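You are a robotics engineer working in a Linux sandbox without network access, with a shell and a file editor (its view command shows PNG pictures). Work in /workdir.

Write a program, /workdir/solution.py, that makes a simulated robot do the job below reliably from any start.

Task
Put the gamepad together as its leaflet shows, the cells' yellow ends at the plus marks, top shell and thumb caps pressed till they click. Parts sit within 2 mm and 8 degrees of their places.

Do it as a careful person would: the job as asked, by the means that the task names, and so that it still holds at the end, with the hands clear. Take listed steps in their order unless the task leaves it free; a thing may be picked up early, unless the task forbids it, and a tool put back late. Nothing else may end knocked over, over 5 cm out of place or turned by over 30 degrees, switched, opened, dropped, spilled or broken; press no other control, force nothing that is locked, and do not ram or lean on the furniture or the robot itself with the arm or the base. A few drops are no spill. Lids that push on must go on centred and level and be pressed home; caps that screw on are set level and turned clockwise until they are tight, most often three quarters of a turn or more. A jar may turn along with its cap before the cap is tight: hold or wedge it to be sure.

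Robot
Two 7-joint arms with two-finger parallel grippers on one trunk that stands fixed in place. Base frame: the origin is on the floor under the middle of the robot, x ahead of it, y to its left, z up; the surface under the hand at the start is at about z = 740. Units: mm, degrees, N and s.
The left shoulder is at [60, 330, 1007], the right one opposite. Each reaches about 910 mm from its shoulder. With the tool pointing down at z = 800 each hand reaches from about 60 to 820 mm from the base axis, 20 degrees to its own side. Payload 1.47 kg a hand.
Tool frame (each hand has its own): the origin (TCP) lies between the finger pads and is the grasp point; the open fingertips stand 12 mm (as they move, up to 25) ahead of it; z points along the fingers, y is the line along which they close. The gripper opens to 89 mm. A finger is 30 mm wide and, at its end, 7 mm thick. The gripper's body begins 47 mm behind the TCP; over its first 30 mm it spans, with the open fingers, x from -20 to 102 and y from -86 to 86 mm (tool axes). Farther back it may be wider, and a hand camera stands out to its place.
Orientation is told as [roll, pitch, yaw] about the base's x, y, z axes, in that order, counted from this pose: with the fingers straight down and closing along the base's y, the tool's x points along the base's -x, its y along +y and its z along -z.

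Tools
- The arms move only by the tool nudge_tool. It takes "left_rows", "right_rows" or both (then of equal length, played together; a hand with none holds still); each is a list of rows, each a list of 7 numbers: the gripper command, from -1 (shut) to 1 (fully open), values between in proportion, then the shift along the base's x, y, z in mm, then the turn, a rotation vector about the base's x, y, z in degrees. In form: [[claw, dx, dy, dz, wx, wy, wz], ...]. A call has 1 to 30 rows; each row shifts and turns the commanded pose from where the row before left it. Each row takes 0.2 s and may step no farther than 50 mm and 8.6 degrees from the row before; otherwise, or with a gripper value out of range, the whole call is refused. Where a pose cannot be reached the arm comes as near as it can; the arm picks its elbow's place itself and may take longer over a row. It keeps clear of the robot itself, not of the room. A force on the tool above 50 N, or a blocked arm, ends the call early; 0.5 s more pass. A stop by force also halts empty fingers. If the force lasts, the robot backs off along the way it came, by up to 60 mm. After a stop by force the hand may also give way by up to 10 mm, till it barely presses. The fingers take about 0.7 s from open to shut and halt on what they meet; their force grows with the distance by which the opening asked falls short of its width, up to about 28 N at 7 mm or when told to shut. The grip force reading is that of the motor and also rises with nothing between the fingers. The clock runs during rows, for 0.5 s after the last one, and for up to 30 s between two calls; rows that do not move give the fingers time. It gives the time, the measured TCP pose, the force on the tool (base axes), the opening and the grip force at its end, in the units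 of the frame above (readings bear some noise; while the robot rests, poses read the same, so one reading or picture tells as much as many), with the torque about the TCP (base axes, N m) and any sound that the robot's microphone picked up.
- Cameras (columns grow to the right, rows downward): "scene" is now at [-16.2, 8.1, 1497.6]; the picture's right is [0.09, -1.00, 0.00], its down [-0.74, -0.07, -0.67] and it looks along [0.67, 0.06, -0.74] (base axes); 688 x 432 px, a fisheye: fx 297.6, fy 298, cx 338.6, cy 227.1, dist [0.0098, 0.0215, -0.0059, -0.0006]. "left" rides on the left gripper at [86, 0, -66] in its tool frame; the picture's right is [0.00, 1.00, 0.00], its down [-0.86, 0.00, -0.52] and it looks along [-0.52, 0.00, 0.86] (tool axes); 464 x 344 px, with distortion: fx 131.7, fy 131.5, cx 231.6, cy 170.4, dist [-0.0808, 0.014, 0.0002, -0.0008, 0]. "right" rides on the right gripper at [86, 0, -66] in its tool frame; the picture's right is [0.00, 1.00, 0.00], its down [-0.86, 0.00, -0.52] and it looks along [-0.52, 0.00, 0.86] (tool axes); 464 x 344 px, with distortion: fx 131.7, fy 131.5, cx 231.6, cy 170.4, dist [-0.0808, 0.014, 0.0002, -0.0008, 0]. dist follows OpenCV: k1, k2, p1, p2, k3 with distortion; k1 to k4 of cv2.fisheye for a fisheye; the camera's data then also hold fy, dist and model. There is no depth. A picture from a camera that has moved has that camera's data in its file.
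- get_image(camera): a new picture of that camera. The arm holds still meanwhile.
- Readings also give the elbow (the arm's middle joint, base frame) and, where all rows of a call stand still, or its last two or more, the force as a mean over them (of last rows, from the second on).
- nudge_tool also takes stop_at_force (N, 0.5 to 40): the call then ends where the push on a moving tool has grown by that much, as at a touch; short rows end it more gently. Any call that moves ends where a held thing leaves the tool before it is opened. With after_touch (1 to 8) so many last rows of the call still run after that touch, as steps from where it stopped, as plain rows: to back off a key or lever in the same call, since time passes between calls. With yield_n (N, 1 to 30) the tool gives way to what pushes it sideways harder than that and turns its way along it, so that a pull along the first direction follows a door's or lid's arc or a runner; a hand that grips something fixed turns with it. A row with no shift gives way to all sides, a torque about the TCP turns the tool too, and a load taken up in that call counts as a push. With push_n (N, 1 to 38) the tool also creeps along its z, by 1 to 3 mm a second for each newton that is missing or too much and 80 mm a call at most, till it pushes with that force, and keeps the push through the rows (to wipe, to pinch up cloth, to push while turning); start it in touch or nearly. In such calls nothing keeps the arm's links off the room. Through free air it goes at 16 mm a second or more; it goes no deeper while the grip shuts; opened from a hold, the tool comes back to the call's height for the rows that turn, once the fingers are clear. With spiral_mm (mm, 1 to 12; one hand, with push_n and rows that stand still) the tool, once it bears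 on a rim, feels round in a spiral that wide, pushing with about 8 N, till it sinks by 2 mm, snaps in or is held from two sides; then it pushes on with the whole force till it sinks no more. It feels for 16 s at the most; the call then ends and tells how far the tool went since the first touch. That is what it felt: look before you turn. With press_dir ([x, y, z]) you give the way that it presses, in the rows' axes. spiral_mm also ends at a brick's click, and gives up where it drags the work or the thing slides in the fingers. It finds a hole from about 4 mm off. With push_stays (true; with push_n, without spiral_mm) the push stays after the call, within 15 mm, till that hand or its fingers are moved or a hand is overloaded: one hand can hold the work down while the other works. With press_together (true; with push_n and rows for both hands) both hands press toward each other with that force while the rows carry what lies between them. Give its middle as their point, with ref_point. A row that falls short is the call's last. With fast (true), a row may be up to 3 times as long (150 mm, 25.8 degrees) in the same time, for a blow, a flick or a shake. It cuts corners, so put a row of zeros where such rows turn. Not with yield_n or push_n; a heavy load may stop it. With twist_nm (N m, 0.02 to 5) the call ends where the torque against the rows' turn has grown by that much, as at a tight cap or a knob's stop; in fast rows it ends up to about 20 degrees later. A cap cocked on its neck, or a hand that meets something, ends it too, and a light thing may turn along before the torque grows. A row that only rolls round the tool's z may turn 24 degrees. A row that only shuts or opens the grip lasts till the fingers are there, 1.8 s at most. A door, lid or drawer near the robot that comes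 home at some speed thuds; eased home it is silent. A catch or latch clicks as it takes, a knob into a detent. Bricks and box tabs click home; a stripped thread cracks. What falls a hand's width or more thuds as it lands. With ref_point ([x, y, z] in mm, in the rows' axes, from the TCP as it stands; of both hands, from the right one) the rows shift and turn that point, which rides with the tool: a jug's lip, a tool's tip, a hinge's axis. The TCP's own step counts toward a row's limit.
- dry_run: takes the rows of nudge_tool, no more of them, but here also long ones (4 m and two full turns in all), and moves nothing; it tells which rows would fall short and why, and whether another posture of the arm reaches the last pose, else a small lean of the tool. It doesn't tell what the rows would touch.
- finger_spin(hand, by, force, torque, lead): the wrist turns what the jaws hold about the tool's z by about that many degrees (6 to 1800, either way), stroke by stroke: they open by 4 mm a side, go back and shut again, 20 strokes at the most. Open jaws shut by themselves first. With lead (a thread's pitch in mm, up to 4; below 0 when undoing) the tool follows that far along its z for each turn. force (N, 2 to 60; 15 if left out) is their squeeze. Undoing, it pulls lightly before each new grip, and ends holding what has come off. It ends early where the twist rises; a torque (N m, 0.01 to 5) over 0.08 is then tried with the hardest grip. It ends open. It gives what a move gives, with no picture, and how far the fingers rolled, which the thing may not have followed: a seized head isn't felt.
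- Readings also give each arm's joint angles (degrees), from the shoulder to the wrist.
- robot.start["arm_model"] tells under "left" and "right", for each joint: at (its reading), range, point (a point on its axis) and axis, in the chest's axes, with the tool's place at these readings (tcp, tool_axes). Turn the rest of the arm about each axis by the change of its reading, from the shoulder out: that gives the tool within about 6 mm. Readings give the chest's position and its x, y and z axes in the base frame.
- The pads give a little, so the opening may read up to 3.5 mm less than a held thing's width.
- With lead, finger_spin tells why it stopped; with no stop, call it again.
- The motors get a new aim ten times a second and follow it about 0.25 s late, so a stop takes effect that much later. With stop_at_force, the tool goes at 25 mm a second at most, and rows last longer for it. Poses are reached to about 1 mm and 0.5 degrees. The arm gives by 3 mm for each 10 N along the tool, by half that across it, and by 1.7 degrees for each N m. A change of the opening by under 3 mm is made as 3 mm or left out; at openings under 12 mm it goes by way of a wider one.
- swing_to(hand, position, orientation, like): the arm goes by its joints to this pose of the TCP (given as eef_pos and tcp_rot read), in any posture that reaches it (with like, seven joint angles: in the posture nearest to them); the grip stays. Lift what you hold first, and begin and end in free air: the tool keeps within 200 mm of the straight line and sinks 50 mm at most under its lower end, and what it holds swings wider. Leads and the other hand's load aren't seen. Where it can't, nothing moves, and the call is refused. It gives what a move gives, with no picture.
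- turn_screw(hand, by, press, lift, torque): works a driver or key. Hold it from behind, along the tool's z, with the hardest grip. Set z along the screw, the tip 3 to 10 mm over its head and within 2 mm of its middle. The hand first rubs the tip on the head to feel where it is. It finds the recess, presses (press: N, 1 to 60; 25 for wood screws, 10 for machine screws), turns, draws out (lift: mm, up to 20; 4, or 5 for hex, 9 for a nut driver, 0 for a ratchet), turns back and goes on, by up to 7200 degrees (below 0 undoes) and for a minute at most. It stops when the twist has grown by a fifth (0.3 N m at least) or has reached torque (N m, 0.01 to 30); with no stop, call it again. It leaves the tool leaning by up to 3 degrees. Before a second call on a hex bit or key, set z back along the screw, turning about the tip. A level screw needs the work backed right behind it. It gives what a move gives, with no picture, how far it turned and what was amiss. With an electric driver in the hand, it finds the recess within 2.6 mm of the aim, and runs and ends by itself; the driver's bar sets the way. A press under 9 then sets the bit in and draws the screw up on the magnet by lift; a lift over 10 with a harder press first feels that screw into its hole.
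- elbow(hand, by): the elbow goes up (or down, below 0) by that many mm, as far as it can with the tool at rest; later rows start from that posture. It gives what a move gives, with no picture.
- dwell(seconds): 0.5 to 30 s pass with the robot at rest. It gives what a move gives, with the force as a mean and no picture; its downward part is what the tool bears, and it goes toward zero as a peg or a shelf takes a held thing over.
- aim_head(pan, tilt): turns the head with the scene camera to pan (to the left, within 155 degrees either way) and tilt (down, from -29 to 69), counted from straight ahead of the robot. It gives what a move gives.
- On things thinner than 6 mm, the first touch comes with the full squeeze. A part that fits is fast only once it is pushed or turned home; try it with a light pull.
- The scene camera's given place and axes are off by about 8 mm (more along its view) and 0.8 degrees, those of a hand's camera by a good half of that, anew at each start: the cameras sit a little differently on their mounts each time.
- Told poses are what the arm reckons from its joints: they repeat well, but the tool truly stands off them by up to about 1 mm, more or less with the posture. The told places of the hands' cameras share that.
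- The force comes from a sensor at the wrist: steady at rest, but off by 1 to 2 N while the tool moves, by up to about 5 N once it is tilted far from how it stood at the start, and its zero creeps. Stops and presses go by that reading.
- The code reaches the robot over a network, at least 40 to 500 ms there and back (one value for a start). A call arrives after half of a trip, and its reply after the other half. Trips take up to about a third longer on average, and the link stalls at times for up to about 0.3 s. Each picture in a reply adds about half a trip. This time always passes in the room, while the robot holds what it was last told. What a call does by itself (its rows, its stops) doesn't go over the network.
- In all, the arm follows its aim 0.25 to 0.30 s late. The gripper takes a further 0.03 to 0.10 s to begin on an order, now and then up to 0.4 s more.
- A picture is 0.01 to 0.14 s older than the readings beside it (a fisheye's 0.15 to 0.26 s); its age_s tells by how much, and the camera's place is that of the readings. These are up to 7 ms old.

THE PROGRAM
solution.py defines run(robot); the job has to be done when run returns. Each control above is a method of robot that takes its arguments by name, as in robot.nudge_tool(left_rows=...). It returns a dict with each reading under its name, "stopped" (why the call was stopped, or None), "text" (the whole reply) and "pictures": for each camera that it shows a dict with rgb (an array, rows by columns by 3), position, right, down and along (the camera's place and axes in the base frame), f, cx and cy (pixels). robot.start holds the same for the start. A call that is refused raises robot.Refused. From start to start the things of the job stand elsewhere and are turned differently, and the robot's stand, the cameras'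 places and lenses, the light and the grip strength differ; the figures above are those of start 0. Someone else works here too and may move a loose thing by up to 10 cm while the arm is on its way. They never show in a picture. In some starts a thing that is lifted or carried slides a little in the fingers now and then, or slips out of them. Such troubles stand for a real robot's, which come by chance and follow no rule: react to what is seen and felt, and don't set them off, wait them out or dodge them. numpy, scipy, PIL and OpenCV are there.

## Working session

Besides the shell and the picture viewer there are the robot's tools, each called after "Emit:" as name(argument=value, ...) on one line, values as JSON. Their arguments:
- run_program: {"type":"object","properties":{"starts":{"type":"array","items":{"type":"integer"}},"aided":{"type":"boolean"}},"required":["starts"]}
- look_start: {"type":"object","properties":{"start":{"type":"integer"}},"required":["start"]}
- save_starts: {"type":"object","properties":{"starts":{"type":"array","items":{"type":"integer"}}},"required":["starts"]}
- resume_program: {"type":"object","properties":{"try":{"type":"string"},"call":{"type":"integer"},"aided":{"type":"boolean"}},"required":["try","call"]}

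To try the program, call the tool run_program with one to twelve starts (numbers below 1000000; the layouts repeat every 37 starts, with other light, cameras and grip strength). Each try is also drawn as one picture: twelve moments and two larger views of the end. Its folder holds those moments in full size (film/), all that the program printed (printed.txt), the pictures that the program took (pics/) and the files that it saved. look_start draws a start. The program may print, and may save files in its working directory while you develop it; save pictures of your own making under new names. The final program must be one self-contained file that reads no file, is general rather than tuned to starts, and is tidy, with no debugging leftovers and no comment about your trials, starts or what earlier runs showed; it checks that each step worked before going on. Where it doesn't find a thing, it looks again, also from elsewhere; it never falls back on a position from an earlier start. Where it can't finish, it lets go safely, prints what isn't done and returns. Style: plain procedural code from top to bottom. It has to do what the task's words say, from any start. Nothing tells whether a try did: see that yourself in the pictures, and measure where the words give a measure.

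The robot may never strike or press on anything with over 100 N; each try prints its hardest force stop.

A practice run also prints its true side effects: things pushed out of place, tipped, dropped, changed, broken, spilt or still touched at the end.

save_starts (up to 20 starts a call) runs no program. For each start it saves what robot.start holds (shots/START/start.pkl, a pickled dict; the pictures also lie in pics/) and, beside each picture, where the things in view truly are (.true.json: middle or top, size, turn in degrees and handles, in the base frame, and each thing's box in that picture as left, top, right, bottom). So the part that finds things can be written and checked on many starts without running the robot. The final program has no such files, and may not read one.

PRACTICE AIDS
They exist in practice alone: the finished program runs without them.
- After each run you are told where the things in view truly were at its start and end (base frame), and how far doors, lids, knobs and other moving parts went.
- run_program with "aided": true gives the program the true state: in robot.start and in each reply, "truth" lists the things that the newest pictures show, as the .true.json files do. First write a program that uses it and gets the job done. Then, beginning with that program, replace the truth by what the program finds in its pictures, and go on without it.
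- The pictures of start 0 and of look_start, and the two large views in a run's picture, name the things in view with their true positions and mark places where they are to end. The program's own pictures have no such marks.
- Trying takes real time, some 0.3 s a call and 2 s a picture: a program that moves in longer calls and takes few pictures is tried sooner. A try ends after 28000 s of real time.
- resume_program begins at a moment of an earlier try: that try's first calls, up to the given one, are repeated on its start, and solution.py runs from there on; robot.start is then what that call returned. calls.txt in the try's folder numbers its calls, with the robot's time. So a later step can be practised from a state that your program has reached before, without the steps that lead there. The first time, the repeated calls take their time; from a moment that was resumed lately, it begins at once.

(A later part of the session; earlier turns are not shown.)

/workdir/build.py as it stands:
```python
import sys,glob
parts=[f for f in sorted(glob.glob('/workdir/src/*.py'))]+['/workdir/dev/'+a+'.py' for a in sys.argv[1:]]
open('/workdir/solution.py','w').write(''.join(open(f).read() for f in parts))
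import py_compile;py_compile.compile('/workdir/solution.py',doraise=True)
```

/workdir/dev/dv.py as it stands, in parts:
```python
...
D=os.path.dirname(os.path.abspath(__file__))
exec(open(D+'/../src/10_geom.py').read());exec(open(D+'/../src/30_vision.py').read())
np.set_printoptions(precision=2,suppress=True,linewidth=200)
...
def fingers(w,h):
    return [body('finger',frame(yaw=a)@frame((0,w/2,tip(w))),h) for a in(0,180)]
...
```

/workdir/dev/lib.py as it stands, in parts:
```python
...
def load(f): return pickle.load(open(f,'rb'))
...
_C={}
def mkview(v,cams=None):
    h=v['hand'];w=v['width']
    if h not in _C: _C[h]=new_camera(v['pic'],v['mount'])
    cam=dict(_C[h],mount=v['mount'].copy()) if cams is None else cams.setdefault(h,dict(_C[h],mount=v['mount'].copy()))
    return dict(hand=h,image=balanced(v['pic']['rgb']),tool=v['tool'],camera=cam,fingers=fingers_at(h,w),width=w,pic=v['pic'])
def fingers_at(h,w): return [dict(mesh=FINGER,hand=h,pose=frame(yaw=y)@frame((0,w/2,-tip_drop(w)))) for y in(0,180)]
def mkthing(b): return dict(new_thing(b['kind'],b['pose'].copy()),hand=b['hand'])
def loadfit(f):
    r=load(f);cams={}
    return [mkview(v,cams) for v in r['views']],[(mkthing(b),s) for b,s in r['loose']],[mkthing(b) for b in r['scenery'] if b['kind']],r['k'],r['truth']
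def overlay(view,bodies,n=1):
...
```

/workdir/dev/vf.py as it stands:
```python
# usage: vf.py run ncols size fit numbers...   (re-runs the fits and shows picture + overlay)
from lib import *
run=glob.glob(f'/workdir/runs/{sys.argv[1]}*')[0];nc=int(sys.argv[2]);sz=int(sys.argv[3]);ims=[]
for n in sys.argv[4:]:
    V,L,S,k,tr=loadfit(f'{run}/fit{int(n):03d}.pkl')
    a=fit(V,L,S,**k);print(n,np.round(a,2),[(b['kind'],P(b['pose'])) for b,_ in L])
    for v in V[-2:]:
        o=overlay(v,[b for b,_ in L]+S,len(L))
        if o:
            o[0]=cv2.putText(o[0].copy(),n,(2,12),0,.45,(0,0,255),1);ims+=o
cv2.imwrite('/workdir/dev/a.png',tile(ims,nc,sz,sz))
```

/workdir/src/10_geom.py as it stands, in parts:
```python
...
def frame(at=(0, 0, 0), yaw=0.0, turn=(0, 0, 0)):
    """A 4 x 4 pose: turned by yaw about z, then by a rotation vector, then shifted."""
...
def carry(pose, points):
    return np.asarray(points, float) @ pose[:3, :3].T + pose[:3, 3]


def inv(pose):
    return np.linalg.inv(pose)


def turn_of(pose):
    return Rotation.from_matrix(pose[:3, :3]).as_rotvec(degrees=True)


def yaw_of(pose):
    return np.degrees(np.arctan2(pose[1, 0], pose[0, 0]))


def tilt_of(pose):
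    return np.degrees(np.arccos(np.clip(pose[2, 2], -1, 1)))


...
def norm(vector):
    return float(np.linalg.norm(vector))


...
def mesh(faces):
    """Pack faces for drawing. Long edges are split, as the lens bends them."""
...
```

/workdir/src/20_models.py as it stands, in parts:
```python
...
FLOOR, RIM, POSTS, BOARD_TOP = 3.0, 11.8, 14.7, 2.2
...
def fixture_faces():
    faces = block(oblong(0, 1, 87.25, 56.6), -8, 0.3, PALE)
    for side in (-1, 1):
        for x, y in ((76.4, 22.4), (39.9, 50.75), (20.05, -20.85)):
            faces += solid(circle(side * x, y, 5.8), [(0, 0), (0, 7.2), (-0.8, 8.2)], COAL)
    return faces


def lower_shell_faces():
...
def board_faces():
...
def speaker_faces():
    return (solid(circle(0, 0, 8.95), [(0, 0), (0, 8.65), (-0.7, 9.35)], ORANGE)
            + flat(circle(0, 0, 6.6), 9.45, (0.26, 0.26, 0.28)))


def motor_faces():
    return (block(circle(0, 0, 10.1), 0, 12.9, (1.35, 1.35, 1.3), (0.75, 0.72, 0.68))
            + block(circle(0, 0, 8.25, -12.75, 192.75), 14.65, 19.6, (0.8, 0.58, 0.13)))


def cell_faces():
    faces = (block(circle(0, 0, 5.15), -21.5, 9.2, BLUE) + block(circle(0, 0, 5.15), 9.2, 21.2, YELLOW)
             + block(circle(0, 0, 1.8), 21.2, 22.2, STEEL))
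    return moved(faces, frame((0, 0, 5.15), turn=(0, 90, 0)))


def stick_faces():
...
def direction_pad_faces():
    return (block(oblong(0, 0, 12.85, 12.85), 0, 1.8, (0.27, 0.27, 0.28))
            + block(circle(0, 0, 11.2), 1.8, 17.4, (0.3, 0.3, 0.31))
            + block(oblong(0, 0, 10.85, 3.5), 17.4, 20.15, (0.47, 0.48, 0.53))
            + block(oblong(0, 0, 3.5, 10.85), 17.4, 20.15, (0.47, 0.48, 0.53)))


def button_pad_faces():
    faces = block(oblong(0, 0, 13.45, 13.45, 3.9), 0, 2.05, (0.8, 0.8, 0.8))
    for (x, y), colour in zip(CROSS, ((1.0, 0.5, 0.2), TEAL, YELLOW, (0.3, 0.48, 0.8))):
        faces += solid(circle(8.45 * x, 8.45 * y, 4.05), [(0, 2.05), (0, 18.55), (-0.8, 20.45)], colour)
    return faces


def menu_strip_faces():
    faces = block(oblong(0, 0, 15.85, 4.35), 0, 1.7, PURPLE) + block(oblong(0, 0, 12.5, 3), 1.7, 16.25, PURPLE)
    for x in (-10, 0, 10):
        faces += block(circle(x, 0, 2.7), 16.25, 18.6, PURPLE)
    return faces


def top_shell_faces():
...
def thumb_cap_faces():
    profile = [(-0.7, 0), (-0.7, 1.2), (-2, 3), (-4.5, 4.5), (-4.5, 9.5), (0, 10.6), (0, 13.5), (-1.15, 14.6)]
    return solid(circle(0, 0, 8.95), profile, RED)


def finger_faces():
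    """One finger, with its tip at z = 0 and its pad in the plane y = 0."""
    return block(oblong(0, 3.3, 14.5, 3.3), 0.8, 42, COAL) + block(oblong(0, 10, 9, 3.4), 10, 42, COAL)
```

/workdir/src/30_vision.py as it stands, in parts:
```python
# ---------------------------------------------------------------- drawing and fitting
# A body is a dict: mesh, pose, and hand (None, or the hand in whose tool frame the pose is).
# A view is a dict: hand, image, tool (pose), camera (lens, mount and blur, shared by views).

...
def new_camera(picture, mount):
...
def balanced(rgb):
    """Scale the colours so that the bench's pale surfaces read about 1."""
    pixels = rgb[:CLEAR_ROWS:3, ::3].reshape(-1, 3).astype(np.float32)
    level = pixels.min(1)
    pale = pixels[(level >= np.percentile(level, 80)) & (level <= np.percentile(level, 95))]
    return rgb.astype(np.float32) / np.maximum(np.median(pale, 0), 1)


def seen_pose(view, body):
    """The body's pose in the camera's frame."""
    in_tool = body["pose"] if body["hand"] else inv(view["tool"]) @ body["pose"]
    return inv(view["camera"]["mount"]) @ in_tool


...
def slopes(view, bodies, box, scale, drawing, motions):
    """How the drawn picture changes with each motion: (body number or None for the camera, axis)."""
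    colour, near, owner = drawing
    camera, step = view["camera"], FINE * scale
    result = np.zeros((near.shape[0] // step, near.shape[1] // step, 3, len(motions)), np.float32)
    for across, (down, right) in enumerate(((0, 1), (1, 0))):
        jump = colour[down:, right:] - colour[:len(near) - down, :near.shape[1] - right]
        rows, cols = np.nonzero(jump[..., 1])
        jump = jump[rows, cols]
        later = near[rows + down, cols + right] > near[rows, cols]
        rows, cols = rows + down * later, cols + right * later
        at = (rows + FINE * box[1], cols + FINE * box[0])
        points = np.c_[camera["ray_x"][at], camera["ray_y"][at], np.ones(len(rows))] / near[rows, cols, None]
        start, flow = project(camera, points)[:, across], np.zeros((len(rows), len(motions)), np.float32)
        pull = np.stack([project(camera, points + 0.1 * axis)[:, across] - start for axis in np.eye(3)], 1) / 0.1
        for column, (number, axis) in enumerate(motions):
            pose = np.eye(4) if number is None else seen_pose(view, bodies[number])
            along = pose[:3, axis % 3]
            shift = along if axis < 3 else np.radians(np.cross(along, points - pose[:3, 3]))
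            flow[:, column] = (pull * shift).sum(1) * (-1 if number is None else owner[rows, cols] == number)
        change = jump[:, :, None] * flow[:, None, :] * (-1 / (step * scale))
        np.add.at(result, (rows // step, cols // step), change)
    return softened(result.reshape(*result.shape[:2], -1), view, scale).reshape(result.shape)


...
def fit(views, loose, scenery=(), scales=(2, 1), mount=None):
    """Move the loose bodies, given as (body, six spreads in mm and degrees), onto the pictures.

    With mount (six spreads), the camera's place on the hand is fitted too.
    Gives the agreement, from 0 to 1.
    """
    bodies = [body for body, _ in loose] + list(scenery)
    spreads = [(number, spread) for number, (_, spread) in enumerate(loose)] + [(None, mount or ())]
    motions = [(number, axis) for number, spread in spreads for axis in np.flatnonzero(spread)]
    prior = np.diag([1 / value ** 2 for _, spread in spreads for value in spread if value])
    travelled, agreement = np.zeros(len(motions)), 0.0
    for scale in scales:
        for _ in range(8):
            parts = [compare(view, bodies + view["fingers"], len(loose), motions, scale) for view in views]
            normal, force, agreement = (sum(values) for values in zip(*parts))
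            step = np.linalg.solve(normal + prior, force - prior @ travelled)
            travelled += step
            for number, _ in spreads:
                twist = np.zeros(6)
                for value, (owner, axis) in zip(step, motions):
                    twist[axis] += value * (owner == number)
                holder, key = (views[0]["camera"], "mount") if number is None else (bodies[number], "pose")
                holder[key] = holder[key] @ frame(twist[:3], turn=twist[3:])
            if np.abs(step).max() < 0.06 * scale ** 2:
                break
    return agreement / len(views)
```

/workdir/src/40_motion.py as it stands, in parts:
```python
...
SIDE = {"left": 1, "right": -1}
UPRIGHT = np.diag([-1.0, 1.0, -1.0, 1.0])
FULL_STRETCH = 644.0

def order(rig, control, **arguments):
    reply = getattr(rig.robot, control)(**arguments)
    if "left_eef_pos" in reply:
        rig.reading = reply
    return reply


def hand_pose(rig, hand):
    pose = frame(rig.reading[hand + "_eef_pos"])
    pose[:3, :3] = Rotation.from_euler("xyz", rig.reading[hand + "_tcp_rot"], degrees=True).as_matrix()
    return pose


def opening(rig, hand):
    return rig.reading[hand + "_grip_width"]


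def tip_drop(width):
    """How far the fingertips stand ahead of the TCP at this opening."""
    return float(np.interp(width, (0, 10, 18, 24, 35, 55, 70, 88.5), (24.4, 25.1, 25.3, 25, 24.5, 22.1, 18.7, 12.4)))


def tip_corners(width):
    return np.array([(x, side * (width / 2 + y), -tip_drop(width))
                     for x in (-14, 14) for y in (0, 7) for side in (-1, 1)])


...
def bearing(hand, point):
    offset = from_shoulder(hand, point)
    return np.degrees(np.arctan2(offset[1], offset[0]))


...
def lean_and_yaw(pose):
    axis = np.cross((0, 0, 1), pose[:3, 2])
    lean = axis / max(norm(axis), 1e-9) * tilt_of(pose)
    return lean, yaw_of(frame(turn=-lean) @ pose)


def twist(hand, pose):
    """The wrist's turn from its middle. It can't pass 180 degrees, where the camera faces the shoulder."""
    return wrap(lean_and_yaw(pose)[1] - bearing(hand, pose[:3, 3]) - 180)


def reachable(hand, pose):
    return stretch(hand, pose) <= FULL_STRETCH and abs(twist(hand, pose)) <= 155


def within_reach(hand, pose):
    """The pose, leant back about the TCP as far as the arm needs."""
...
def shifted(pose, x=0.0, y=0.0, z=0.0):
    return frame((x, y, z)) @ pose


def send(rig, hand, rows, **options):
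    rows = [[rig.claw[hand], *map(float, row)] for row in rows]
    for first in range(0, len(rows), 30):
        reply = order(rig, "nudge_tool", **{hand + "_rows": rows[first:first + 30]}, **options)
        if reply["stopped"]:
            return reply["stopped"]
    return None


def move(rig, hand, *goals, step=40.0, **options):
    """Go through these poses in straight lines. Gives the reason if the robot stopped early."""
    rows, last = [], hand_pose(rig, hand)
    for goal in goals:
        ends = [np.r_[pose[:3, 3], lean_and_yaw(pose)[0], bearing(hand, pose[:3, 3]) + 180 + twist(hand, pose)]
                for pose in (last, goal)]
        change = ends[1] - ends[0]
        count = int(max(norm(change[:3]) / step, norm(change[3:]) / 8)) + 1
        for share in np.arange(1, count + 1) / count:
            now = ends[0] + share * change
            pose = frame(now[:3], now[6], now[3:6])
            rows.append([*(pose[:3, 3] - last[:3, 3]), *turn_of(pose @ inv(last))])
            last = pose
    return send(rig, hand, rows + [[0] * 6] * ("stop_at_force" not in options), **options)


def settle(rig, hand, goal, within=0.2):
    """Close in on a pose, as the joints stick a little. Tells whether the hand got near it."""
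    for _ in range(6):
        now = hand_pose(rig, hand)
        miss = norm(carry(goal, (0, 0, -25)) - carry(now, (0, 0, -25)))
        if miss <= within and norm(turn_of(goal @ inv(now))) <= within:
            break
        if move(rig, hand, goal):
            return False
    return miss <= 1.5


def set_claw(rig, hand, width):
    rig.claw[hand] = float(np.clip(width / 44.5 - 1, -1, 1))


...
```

```bash
cd /workdir && python3 - <<'E'
s=open('src/30_vision.py').read()
s=s.replace('''# A body is a dict: mesh, pose, and hand (None, or the hand in whose tool frame the pose is).
''','''# A body is a dict: mesh, pose, hand (None, or the hand in whose frame the pose is) and
# pivot (the frame, within the body, along and about whose axes a fit moves it).
''')
s=s.replace("pose = np.eye(4) if number is None else seen_pose(view, bodies[number])","pose = np.eye(4) if number is None else seen_pose(view, bodies[number]) @ bodies[number][\"pivot\"]")
old=s[s.index("                twist = np.zeros(6)\n"):s.index("            if np.abs(step).max()")]
new='''                change = np.zeros(6)
                for value, (owner, axis) in zip(step, motions):
                    change[axis] += value * (owner == number)
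                change = frame(change[:3], turn=change[3:])
                if number is None:
                    views[0]["camera"]["mount"] = views[0]["camera"]["mount"] @ change
                else:
                    body = bodies[number]
                    body["pose"] = body["pose"] @ body["pivot"] @ change @ inv(body["pivot"])
'''
s=s.replace(old,new)
open('src/30_vision.py','w').write(s)

s=open('src/40_motion.py').read()
s=s.replace('''    pose = frame(rig.reading[hand + "_eef_pos"])
''','''    pose = frame(np.subtract(rig.reading[hand + "_eef_pos"], (0, 0, rig.zero[hand])))
''').replace("UPRIGHT = np.diag([-1.0, 1.0, -1.0, 1.0])\n","")
a=s.index("def send(");s=s[:a]+'''def send(rig, hand, rows, **options):
    """Play rows of shifts and turns. Gives the robot's reason if it stopped early."""
    rows = [[rig.claw[hand], *map(float, row)] for row in rows]
    for first in range(0, len(rows), 30):
        reply = order(rig, "nudge_tool", **{hand + "_rows": rows[first:first + 30]}, **options)
        if reply["stopped"]:
            return reply["stopped"]
    return None


def move(rig, hand, *goals, step=45.0, **options):
    """Go through these poses in straight lines. Gives the robot's reason if it stopped early."""
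    rows, last = [], rig.aim[hand]
    for goal in goals:
        ends = [np.r_[pose[:3, 3], lean_and_yaw(pose)[0], bearing(hand, pose[:3, 3]) + 180 + twist(hand, pose)]
                for pose in (last, goal)]
        change = ends[1] - ends[0]
        count = int(max(norm(change[:3]) / step, norm(change[3:]) / 8)) + 1
        for share in np.arange(1, count + 1) / count:
            now = ends[0] + share * change
            pose = frame(now[:3], now[6], now[3:6])
            rows.append([*(pose[:3, 3] - last[:3, 3]), *turn_of(pose @ inv(last))])
            last = pose
    stopped = send(rig, hand, rows + [[0] * 6] * (not options), **options)
    # The joints come to rest in small steps round their aim, so one reading only partly corrects it.
    miss = inv(last) @ hand_pose(rig, hand)
    share = 1.0 if stopped or norm(miss[:3, 3]) > 2.5 else 0.25
    rig.aim[hand] = last @ frame(share * miss[:3, 3], turn=share * turn_of(miss))
    return stopped


def rise(rig, hand, height):
    """The hand's aim, raised to at least this height."""
    return shifted(rig.aim[hand], z=max(height - rig.aim[hand][2, 3], 0))


def push(rig, hand, force, seconds, **options):
    """Press along the fingers. Tells whether something clicked."""
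    send(rig, hand, [[0] * 6] * round(seconds / 0.2), push_n=force, **options)
    rig.aim[hand] = hand_pose(rig, hand)
    return any(sound in rig.reading["text"] for sound in ("click", "snap"))


def set_claw(rig, hand, width):
    rig.claw[hand] = float(np.clip(width / 44.5 - 1, -1, 1))


def grip(rig, hand, width):
    set_claw(rig, hand, width)
    send(rig, hand, [[0] * 6])
    return opening(rig, hand)


def swing(rig, hand, pose):
    """Go to an upright pose by the joints, ending with the elbow up."""
    turn, heading = twist(hand, pose) * SIDE[hand], bearing(hand, pose[:3, 3]) * SIDE[hand]
    try:
        order(rig, "swing_to", hand=hand, position=pose[:3, 3].tolist(), orientation=[0, 0, yaw_of(pose)],
              like=[float(-heading), 15, 0, 105, 0, 65, float(turn)])
        rig.aim[hand] = hand_pose(rig, hand)
    except rig.robot.Refused:
        move(rig, hand, pose)
'''
open('src/40_motion.py','w').write(s)
E
grep -n 'joint angles' runs/009_start2/printed.txt | head; python3 - <<'E'
import pickle
for s in(0,2,5,11):
    d=pickle.load(open(f'/workdir/shots/{s}/start.pkl','rb'))
    for h in('left','right'): print(h,d[h+'_eef_pos'],d[h+'_joint angles'],d[h+'_elbow'])
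print([ (j['range']) for j in d['arm_model']['left']['joints']] if 'joints' in d['arm_model']['left'] else d['arm_model']['left'])
E
```

```text
155:left_joint angles: [-24.6, -21.8, 22.5, 148.7, 10.1, 52.0, -99.8]
164:right_joint angles: [8.3, 34.8, 28.3, 100.6, -21.3, 49.1, -43.9]
187:left_joint angles: [-24.6, -21.8, 22.5, 148.7, 10.1, 52.0, -99.7]
196:right_joint angles: [9.1, 33.0, 28.7, 101.8, -16.9, 48.7, -45.8]
224:left_joint angles: [-24.5, -21.8, 22.5, 148.7, 10.1, 52.0, -99.7]
233:right_joint angles: [8.9, 29.5, 25.4, 107.3, -18.1, 45.6, -46.4]
left [449.8, 107.2, 982.5] [26.9, -4.4, 2.8, 119.3, 0.2, 65.0, -150.5] [85.0, 313.8, 1303.1]
right [384.1, -258.7, 1091.5] [74.6, -42.9, -40.6, 121.4, -26.4, 93.3, -139.1] [48.0, -503.2, 1249.1]
left [434.5, 158.5, 990.4] [39.2, -12.3, -13.6, 125.7, -3.0, 66.1, -152.6] [58.1, 347.1, 1304.1]
right [397.2, -237.3, 1061.7] [75.7, -39.0, -43.4, 124.2, -25.7, 86.7, -139.0] [56.9, -488.9, 1258.9]
left [388.2, 52.8, 1089.3] [32.6, -9.5, 6.8, 107.0, 1.1, 82.4, -140.7] [59.0, 323.0, 1304.8]
right [405.6, -347.6, 1053.7] [-61.3, -39.1, 42.5, 126.1, 25.3, 85.3, 151.8] [17.2, -176.9, 1258.9]
left [453.0, 237.1, 1046.2] [70.8, -23.6, -47.9, 118.5, -17.7, 78.3, -150.9] [69.2, 423.0, 1290.1]
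right [440.6, -140.8, 1025.4] [83.4, -17.1, -50.5, 117.9, -13.9, 73.7, -142.1] [94.0, -388.1, 1296.9]
{'at': [70.75, -23.59, -47.91, 118.52, -17.67, 78.34, -150.93], 'range': [[-175.0, 175.0], [-116.0, 118.0], [-175.0, 175.0], [-3.0, 181.0], [-175.0, 175.0], [-95.0, 178.0], [-175.0, 175.0]], 'point': [[60.0, 330.0, 0.0], [60.0, 330.0, 0.0], [21.3, 440.7, 268.5], [68.8, 423.1, 282.6], [386.5, 273.8, 285.8], [386.5, 273.8, 285.8], [453.0, 236.9, 188.8]], 'axis': [[0.0, 0.0, -1.0], [0.9441, 0.3297, 0.0], [0.132, -0.3779, -0.9164], [0.4086, 0.863, -0.297], [-0.8565, 0.475, 0.2019], [0.4851, 0.8745, 0.0003], [-0.0004, -0.0002, 1.0]], 'slides': [False, False, False, False, False, False, False], 'tcp': [453.1, 236.9, 39.0], 'tool_axes': [[-1.0, -0.0009, -0.0004], [-0.0009, 1.0, 0.0002], [0.0004, 0.0002, -1.0]]}
```

```bash
cd /workdir && cat > src/25_parts.py <<'E'


# ---------------------------------------------------------------- the parts and their places

TABLE, TRAY, PLATE = 740.0, 744.0, 748.0


def kind(faces, level=TRAY, period=360, width=0.0, hold=(0, 0, 0), jaws=(0, 180), pitch=0.0, back=0.0,
         slides=(0,), give=2.0, lowest=0.0, entry=4.0):
    """What a kind of part looks like and how it is handled.

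    level: the height at which it lies. period: the turn after which it looks the same (0: round).
    width, hold, jaws: the opening on it, the fingertips' middle and the hand's yaws, in its own frame.
    pitch, back: the hand leans forward so far and stands so far back, to keep clear of what is beside it.
    slides, give: how far the grip may lie along it, and higher up on it, where the arm's reach is short.
    lowest: how low the fingertips may go beside its seat. entry: how deep it goes into its seat.
    """
    shape = mesh(faces)
    return dict(mesh=shape, height=shape["points"][:, 2].max(), radius=np.hypot(*shape["points"][:, :2].T).max(),
                level=level, period=period, width=width, hold=hold, jaws=jaws, pitch=pitch, back=back,
                slides=slides, give=give, lowest=lowest, entry=entry)


KINDS = {
    "fixture": kind(fixture_faces(), PLATE),
    "lower shell": kind(lower_shell_faces(), PLATE),
    "speaker": kind(speaker_faces(), period=0, width=18, hold=(0, 2, 3.2), jaws=(90, 270), lowest=9.4),
    "motor": kind(motor_faces(), width=20, hold=(0, 0, 6.5), lowest=12.6, entry=6),
    "cell": kind(cell_faces(), width=10.4, hold=(0, 0, 5.3), pitch=15, back=7, entry=8),
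    "board": kind(board_faces(), 752, width=49.5, hold=(0, 0, -3.5), slides=(0, -10, 10, -19, 19),
                  lowest=12.6, entry=5.6),
    "stick module": kind(stick_faces(), width=16, hold=(0, 1.35, 5.5)),
    "direction pad": kind(direction_pad_faces(), period=90, width=22.5, hold=(0, 0, 7)),
    "menu strip": kind(menu_strip_faces(), period=180, width=6, hold=(0, 0, 7)),
    "button pad": kind(button_pad_faces(), width=20, hold=(0, 0, 8), jaws=(45, 135, 225, 315)),
    "top shell": kind(top_shell_faces(), TABLE, width=59, hold=(0, 15, 7), slides=(0, -10, 10), give=9, entry=26),
    "thumb cap": kind(thumb_cap_faces(), period=0, width=18, hold=(0, 0, 7), entry=7),
}
FINGER = mesh(finger_faces())

# The leaflet's steps: name, kind, what it goes on, and where on that.
STEPS = (
    ("speaker", "speaker", "lower shell", (0, 1.7, FLOOR)),
    ("left motor", "motor", "lower shell", (-57.5, -26.45, FLOOR)),
    ("right motor", "motor", "lower shell", (57.5, -26.45, FLOOR)),
    ("left cell", "cell", "lower shell", (-27, 24.6, FLOOR)),
    ("right cell", "cell", "lower shell", (27, 24.6, FLOOR)),
    ("board", "board", "lower shell", (0, 15.6, POSTS)),
    ("left stick", "stick module", "board", (-19, -11.25, BOARD_TOP)),
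    ("right stick", "stick module", "board", (19, -11.25, BOARD_TOP)),
    ("direction pad", "direction pad", "board", (-49, 8, BOARD_TOP)),
    ("menu strip", "menu strip", "board", (0, 15.9, BOARD_TOP)),
    ("button pad", "button pad", "board", (49, 8, BOARD_TOP)),
    ("top shell", "top shell", "lower shell", (0, 0, RIM)),
    ("left cap", "thumb cap", "top shell", (-20.2, 4.3, 21.5)),
    ("right cap", "thumb cap", "top shell", (17.8, 4.3, 21.5)),
)


def new_thing(name, pose):
    return dict(KINDS[name], kind=name, pose=pose, hand=None, pivot=frame((0, 0, KINDS[name]["height"] / 2)))
E
cat > src/50_sight.py <<'E'


# ---------------------------------------------------------------- looking with the hand cameras

def camera_pose(picture):
    pose = frame(picture["position"])
    pose[:3, :3] = Rotation.from_matrix(np.c_[picture["right"], picture["down"], picture["along"]]).as_matrix()
    return pose


def look(rig, hand):
    picture = order(rig, "get_image", camera=hand)["pictures"][hand]
    width = opening(rig, hand)
    fingers = [dict(mesh=FINGER, hand=hand, pose=frame(yaw=yaw) @ frame((0, width / 2, -tip_drop(width))))
               for yaw in (0, 180)]
    return dict(hand=hand, image=balanced(picture["rgb"]), tool=hand_pose(rig, hand),
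                camera=rig.camera[hand], fingers=fingers)


def viewpoint(rig, hand, point, yaw, height, back=0.0):
    """The hand's pose that puts its camera this high over the point and this far back from it."""
    pose = frame(point, yaw) @ frame((-back, 0, height) - rig.camera[hand]["mount"][:3, 3])
    return within_reach(hand, shifted(pose, z=max(skyline(rig) + 32 - pose[2, 3], 0)))


def skyline(rig):
    """The height of the tallest thing that the hands pass over."""
    return max([TRAY + 25] + [thing["pose"][2, 3] + thing["height"] for thing in rig.built.values()])


def travel(rig, hand, goal, hanging=26.0):
    """Go up, across and down, with whatever hangs under the TCP clear of the things."""
    safe = skyline(rig) + hanging + 6
    return move(rig, hand, rise(rig, hand, safe), shifted(goal, z=max(safe - goal[2, 3], 0)), goal)


def scenery(rig, subject):
    """The parts already in place that may show near the subject."""
    return [thing for thing in rig.built.values() if thing is not subject and (
        subject["hand"] or norm(thing["pose"][:3, 3] - subject["pose"][:3, 3]) < 130)]


def level(pose):
    return frame(pose[:3, 3], lean_and_yaw(pose)[1])


def follow(rig, views, host, held=()):
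    """Measure anew where a part of the assembly is; the rest of it goes along."""
    before = host["pose"] = level(host["pose"])
    agreement = fit(views, [(host, (1.5, 1.5, 0.1, 0.12, 0.12, 1))], [*scenery(rig, host), *held])
    change = level(shifted(host["pose"], z=before[2, 3] - host["pose"][2, 3])) @ inv(before)
    host["pose"] = before
    for thing in rig.built.values():
        thing["pose"] = change @ thing["pose"]
    return agreement


def calibrate(rig, hand):
    """Find where the camera truly sits, from views of the lower shell and a touch on its fixture."""
    lower, fixture = rig.built["lower shell"], rig.built["fixture"]
    views = []
    set_claw(rig, hand, 89)
    for yaw, back in ((-90, 15), (180, 70), (180, 5), (90, 75), (90, 15)):
        travel(rig, hand, viewpoint(rig, hand, lower["pose"][:3, 3], yaw * SIDE[hand], 135, back))
        views.append(look(rig, hand))
    loose = (20, 20, 0, 0.3, 0.3, 10)
    fit(views, [(lower, loose), (fixture, loose)], scales=(4, 2), mount=(6, 6, 8, 1, 1, 1))
    spot = frame(carry(fixture["pose"], (0, -42, tip_drop(0))), 90 * SIDE[hand])
    set_claw(rig, hand, 0)
    travel(rig, hand, shifted(spot, z=6))
    if move(rig, hand, shifted(spot, z=-10), step=1.2, stop_at_force=3):
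        push(rig, hand, 3, 1.2)
        error = hand_pose(rig, hand)[2, 3] - spot[2, 3]
        rig.zero[hand] += error
        rig.aim[hand] = hand_pose(rig, hand)
        for view in views:
            view["tool"] = shifted(view["tool"], z=-error)
    move(rig, hand, shifted(spot, z=45))
    loose = (2, 2, 0, 0.3, 0.3, 2)
    agreement = fit(views, [(lower, loose), (fixture, loose)], mount=(3, 3, 3, 1, 1, 1))
    for thing in (lower, fixture):
        thing["pose"] = level(thing["pose"])
    return agreement
E
cat > src/70_job.py <<'E'


# ---------------------------------------------------------------- taking and placing a part

def take_turn(rig, hand):
    """Let this hand work, with the other one out of its way."""
    if rig.working not in (hand, None):
        park(rig, rig.working)
    rig.working = hand


def park(rig, hand):
    move(rig, hand, rise(rig, hand, 880), frame((430, 340 * SIDE[hand], 900), 90 * SIDE[hand]))


def hold_pose(part, jaws, slide=0.0, roll=0.0, pitch=0.0):
    """The hand's pose in the part's frame."""
    return (frame(np.add(part["hold"], (slide, 0, 0)), jaws)
            @ frame((-part["back"], 0, 0), turn=(roll, pitch + part["pitch"], 0))
            @ frame((0, 0, tip_drop(part["width"]))))


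def plan_grasp(hand, part, seat):
    """The least leaning hold that the arm reaches, where the part lies and at its seat."""
    lying, tips = level(part["pose"]), tip_corners(part["width"])
    spins = range(0, 360, part["period"] or 360)
    turns = sorted(((spin, jaws) for spin in spins for jaws in part["jaws"]), key=lambda turn: sum(
        twist(hand, pose @ hold_pose(part, turn[1])) ** 2 for pose in (lying @ frame(yaw=turn[0]), seat)))
    leans = sorted(((slide, roll, pitch) for slide in part["slides"] for roll in range(-14, 15)
                    for pitch in range(-12, 13, 3)), key=lambda lean: np.abs(lean) @ (0.1, 1, 0.6))
    for lean in leans:
        for spin, jaws in turns[:2]:
            hold = hold_pose(part, jaws, *lean)
            heights = carry(hold, tips)[:, 2]
            higher = max(heights[::2].mean(), heights[1::2].mean()) - part["hold"][2]
            hold = shifted(hold, z=-max(higher - part["give"], 0))
            grasp = lying @ frame(yaw=spin) @ hold
            if (carry(grasp, tips)[:, 2].min() > TABLE + 1 and reachable(hand, shifted(grasp, z=20))
                    and reachable(hand, shifted(seat @ hold, z=20))):
                part["pose"] = part["pose"] @ frame(yaw=spin)
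                return hold
    return None


def pick(rig, hand, part, seat):
    hold = plan_grasp(hand, part, seat)
    if hold is None:
        return False
    spin = 10 * bool(part["period"])
    set_claw(rig, hand, part["width"] + 10)
    yaw = lean_and_yaw(part["pose"] @ hold)[1]
    travel(rig, hand, viewpoint(rig, hand, part["pose"][:3, 3], yaw, 125 + part["radius"] / 3, 20))
    views = [look(rig, hand)]
    fit(views, [(part, (6, 6, 0, 0, 0, spin))], scenery(rig, part))
    hold = plan_grasp(hand, part, seat)
    if hold is None:
        return False
    grasp = level(part["pose"]) @ hold
    clear = part["pose"][2, 3] + part["height"] + 5 - carry(grasp, tip_corners(part["width"]))[:, 2].min()
    travel(rig, hand, shifted(grasp, z=clear))
    views.append(look(rig, hand))
    fit(views, [(part, (2, 2, 0.7, 0, 0, spin))], scenery(rig, part), scales=(1,))
    grasp = level(part["pose"]) @ hold
    move(rig, hand, shifted(grasp, z=clear - 2), grasp, step=5, stop_at_force=5)
    grip(rig, hand, 0)
    now = hand_pose(rig, hand)
    part["pose"], part["hand"] = inv(now) @ part["pose"], hand
    part["pose"][1, 3] = inv(hold)[1, 3]
    part["pivot"] = inv(part["pose"]) @ frame((0, 0, 3 - tip_drop(part["width"])))
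    return not move(rig, hand, shifted(grasp, z=12), step=6)


def place(rig, hand, part, host, place):
    def goal():
        return host["pose"] @ place @ inv(part["pose"])

    hanging = -min(carry(part["pose"], part["mesh"]["points"])[:, 2].min(), -26)
    if travel(rig, hand, shifted(goal(), z=part["entry"] + 8), hanging):
        return False
    view = look(rig, hand)
    follow(rig, [view], host, [part])
    fit([view], [(part, (0.4, 0.3, 0.8, 1, 1.5, 2 * bool(part["period"])))], scenery(rig, part))
    target = goal()
    tips = carry(inv(host["pose"]) @ target, tip_corners(part["width"]))[:, 2].min()
    drop = max(part["lowest"] - tips, -1.2) if part["lowest"] else -1.2
    move(rig, hand, shifted(target, z=max(part["entry"], drop) + 2.5), step=4)
    move(rig, hand, shifted(target, z=drop), step=1.0 + part["entry"] / 20, stop_at_force=4)
    if part["kind"] == "thumb cap":
        push(rig, hand, 18, 1.6)
    part["pose"], part["hand"] = shifted(hand_pose(rig, hand) @ part["pose"], z=-max(drop, 0)), None
    part["pivot"] = frame((0, 0, part["height"] / 2))
    grip(rig, hand, opening(rig, hand) + 5)
    move(rig, hand, shifted(rig.aim[hand], z=28), step=14)
    views = [look(rig, hand)]
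    travel(rig, hand, viewpoint(rig, hand, part["pose"][:3, 3], lean_and_yaw(target)[1], 125 + part["radius"] / 3, 10))
    views.append(look(rig, hand))
    fit(views, [(part, (2, 2, 2, 3, 3, 3 * bool(part["period"])))], scenery(rig, part))
    return True
E
cat > dev/hooks.py <<'E'


# ================= dev hooks
import pickle, time as _time
np.set_printoptions(precision=2, suppress=True, linewidth=200)
_N=[0];_T0=_time.time();_LOG=open('log.txt','w')
def note(*a): print(*a,file=_LOG,flush=True)
def P(pose): return f"[{pose[0,3]:.1f} {pose[1,3]:.1f} {pose[2,3]:.1f} | {lean_and_yaw(pose)[0][0]:.1f} {lean_and_yaw(pose)[0][1]:.1f} {lean_and_yaw(pose)[1]:.1f}]"
def _pv(v): return dict(hand=v['hand'],pic=v['n'],tool=v['tool'],mount=v['camera']['mount'].copy(),width=v['width'])
_fit=fit
def fit(views,loose,scenery=(),**k):
    b0=[b['pose'].copy() for b,_ in loose];t=_time.process_time()
    pk=lambda b:dict(kind=b.get('kind'),pose=b['pose'].copy(),hand=b['hand'],pivot=b['pivot'].copy())
    rec=dict(views=[_pv(v) for v in views],loose=[(pk(b),s) for b,s in loose],scenery=[pk(b) for b in scenery],k=k)
    a=_fit(views,loose,scenery,**k);_N[0]+=1
    pickle.dump(rec,open(f'fit{_N[0]:03d}.pkl','wb'))
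    note(f"   fit{_N[0]:03d} {a:.2f}",*[f"{b.get('kind')}{' held' if b['hand'] else ''} {P(b['pose'])} d{np.r_[(inv(p@b['pivot'])@b['pose']@b['pivot'])[:3,3],turn_of(inv(p@b['pivot'])@b['pose']@b['pivot'])].round(1).tolist()}" for (b,_),p in zip(loose,b0)])
    return a
_look=look
def look(rig,hand):
    v=_look(rig,hand);v['n']=_CALLS[0];v['width']=opening(rig,hand);v['truth']=_LAST.get('truth')
    pickle.dump(dict(pic=_LAST['pic'],truth=v['truth'],view=_pv(v)),open(f'pic{_CALLS[0]:03d}.pkl','wb'));return v
_order=order;_LAST={};_CALLS=[0]
def order(rig,control,**k):
    r=_order(rig,control,**k);_CALLS[0]+=1
    if control=='get_image':
        _LAST['pic']=r['pictures'][k['camera']];_LAST['truth']=r.get('truth');return r
    h='left' if 'left_rows' in k or k.get('hand')=='left' else 'right'
    opt={a:b for a,b in k.items() if 'rows' not in a};heard=[l for l in r.get('text','').split('\n') if l.startswith('heard')]
    rows=k.get(h+'_rows',[])
    if (opt and control=='nudge_tool') or r.get('stopped') or heard or (len(rows)==1 and not any(rows[0][1:])):
        note(f"  c{_CALLS[0]} {P(hand_pose(rig,h))} F{r[h+'_wrist_force']} w{opening(rig,h)}",opt or '',*heard,(r.get('stopped') or '').replace('the force on the tool changed by as much as was asked; the commanded pose now lies on the row\'s line, as far along as the tool got','touch')[:200])
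    return r
E
cat > dev/aided.py <<'E'
from types import SimpleNamespace
NAMES={'speaker':'speaker','motor':'rumble motor','cell':'battery cell','board':'gamepad board','stick module':'plug-in stick module','direction pad':'direction pad','menu strip':'menu key strip','button pad':'button pad','top shell':'top shell','thumb cap':'red thumb cap','lower shell':'lower shell'}
def tpose(t): return frame((*t['centre'][:2],t['foot_top_z'][0]),t['yaw'])
def run(robot):
    rig=SimpleNamespace(robot=robot,reading=robot.start,claw={'left':1.,'right':1.},camera={},built={},aim={},zero={'left':0.,'right':0.},working=None)
    for h in SIDE:
        rig.aim[h]=hand_pose(rig,h)
        p=robot.start['pictures'][h];rig.camera[h]=new_camera(p,inv(hand_pose(rig,h))@camera_pose(p))
    truth=[]
    for h in SIDE: swing(rig,h,frame((430,340*SIDE[h],920),90*SIDE[h]))
    def see(v):
        for t in v['truth']:
            if not any(t['name']==u['name'] and t['centre']==u['centre'] for u in truth): truth.append(t)
    def take(kind):
        c=sorted([t for t in truth if t['name']==NAMES[kind]],key=lambda t:-t['centre'][1]);truth.remove(c[0]);return tpose(c[0])
    for h in('right','left'):
        take_turn(rig,h)
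        for y in(190,60,-70):
            travel(rig,h,viewpoint(rig,h,(630,y*SIDE[h],TABLE),90*SIDE[h],215));see(look(rig,h))
        if h=='right':
            rig.built['lower shell']=new_thing('lower shell',take('lower shell'))
            rig.built['fixture']=new_thing('fixture',rig.built['lower shell']['pose'].copy())
        m0=rig.camera[h]['mount'].copy();note('CAL',h,calibrate(rig,h),P(inv(m0)@rig.camera[h]['mount']),rig.zero)
    for i,(name,kd,host,pl) in enumerate(STEPS):
        part=new_thing(kd,take(kd));seat=rig.built[host]['pose']@frame(pl)
        hand='left' if i<6 else 'right'
        if kd=='top shell' and part['pose'][1,3]>0: hand='left'
        take_turn(rig,hand)
        note('STEP',name,hand,'call',_CALLS[0],'t',rig.reading['time_s'],'real',round(_time.time()-_T0))
        if not pick(rig,hand,part,seat) or not place(rig,hand,part,rig.built[host],frame(pl)):
            note('FAILED');set_claw(rig,hand,60);move(rig,hand,rise(rig,hand,840));look(rig,hand)
            if kd in('board','top shell'): break
            continue
        rig.built[name]=part
        note('   RESULT',P(inv(rig.built[host]['pose']@frame(pl))@part['pose']),[(t['centre'],t['yaw'],t['tilt'],t['foot_top_z']) for t in _LAST['truth'] if t['name']==NAMES[kd] and norm(t['centre'][:2]-part['pose'][:2,3])<15])
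        if kd=='top shell':
            spot=frame(carry(part['pose'],(0,16,22+tip_drop(0))),90*SIDE[hand]);set_claw(rig,hand,0)
            travel(rig,hand,shifted(spot,z=5));move(rig,hand,shifted(spot,z=-8),step=1.5,stop_at_force=4)
            push(rig,hand,20,1.6) or push(rig,hand,35,2.4)
            move(rig,hand,shifted(spot,z=30));part['pose']=rig.built[host]['pose']@frame(pl)
    park(rig,rig.working)
E
python3 - <<'E'
s=open('/workdir/dev/lib.py').read()
s=s.replace("def mkview(v,cams=None):\n","def mkview(v,cams=None,run=None):\n    if isinstance(v['pic'],int):\n        d=load(f\"{run}/pic{v['pic']:03d}.pkl\");v=dict(v,pic=d['pic'],truth=d['truth'],n=v['pic'])\n")
s=s.replace("width=w,pic=v['pic'])","width=w,pic=v['pic'],truth=v.get('truth'),n=v.get('n'))")
s=s.replace("def mkthing(b): return dict(new_thing(b['kind'],b['pose'].copy()),hand=b['hand'])","def mkthing(b): return dict(new_thing(b['kind'],b['pose'].copy()),hand=b['hand'],pivot=b['pivot'])")
s=s.replace("[mkview(v,cams) for v in r['views']]","[mkview(v,cams,os.path.dirname(f)) for v in r['views']]").replace("r['k'],r['truth']","r['k']")
open('/workdir/dev/lib.py','w').write(s)
s=open('/workdir/dev/vf.py').read().replace("V,L,S,k,tr=","V,L,S,k=")
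open('/workdir/dev/vf.py','w').write(s)
E
python3 build.py hooks aided; cd dev; cat > t6.py <<'E'
from lib import *
import json
for s in range(37):
    th={}
    for f in glob.glob(f'../shots/{s}/pics/*.true.json'):
        for t in json.load(open(f))['things']: th.setdefault(t['name'],t)
    o=f'{s}'
    ls=th.get('lower shell',{'centre':[630,-20]})['centre']
    for n,k,pl in(('gamepad board','board',(0,15.6,14.7)),('top shell','top shell',(0,0,11.8))):
        t=th[n];p=new_thing(k,frame((*t['centre'][:2],t['foot_top_z'][0]),t['yaw']));t0=time.time()
        hand='left' if k=='board' or t['centre'][1]>0 else 'right'
        h=plan_grasp(hand,p,frame((*ls[:2],748),-90)@frame(pl))
        if h is None or tilt_of(h)>0.1: o+=f" {k} {hand} {P(h) if h is not None else None} {time.time()-t0:.1f}s"
    if len(o)>3: print(o)
E
python3 t6.py
```

```text
1 board left [-1.19 0.00 19.23 | 0.00 -3.00 0.00] 0.0s top shell right [2.22 15.00 28.08 | 0.00 6.00 180.00] 0.0s
3 board left [-0.00 -1.19 19.23 | 3.00 -0.00 180.00] 0.0s top shell right [1.11 14.26 28.15 | 2.00 3.00 180.00] 0.0s
4 board left [-10.00 -3.56 16.56 | 9.00 -0.00 180.00] 0.1s top shell right None 0.2s
5 board left [-1.19 -2.77 17.62 | 7.00 -3.00 180.00] 0.1s
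6 board left [-0.00 -2.77 17.65 | 7.00 -0.00 180.00] 0.1s
7 board left None 0.4s top shell right None 0.2s
9 board left [-0.00 -1.19 19.23 | 3.00 -0.00 180.00] 0.0s top shell right None 0.2s
11 top shell left [-12.22 14.63 28.07 | 1.00 -6.00 180.00] 0.0s
13 board left [-0.00 -1.19 19.23 | 3.00 -0.00 180.00] 0.0s top shell right [-2.22 15.00 28.08 | -0.00 -6.00 180.00] 0.0s
14 board left [-0.00 -0.79 19.25 | 2.00 -0.00 180.00] 0.0s top shell left [-14.41 15.00 27.73 | 0.00 -12.00 0.00] 0.1s
15 top shell left [-0.00 11.68 27.93 | 9.00 -0.00 180.00] 0.1s
16 board left [-19.00 -1.19 19.23 | 3.00 -0.00 180.00] 0.0s
18 top shell right [1.11 15.00 28.16 | 0.00 3.00 0.00] 0.0s
21 board left None 0.4s top shell right None 0.2s
22 board left [-0.00 -0.40 19.26 | 1.00 -0.00 180.00] 0.0s top shell right None 0.2s
24 board left [-0.00 -0.79 19.25 | 2.00 -0.00 180.00] 0.0s top shell right None 0.2s
25 board left None 0.4s top shell right None 0.2s
26 top shell left [-1.11 15.00 28.16 | 0.00 -3.00 0.00] 0.0s
28 board left [-0.00 -1.19 19.23 | 3.00 -0.00 180.00] 0.0s top shell right [1.11 14.63 28.16 | 1.00 3.00 180.00] 0.0s
31 top shell left [-0.00 13.15 28.11 | 5.00 -0.00 180.00] 0.0s
33 top shell right [1.11 15.00 28.16 | 0.00 3.00 180.00] 0.0s
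34 top shell left [2.22 15.00 28.08 | 0.00 6.00 0.00] 0.0s
35 top shell right [-0.00 14.63 28.19 | 1.00 -0.00 180.00] 0.0s
36 top shell left [-2.22 14.63 28.07 | 1.00 -6.00 180.00] 0.0s
```

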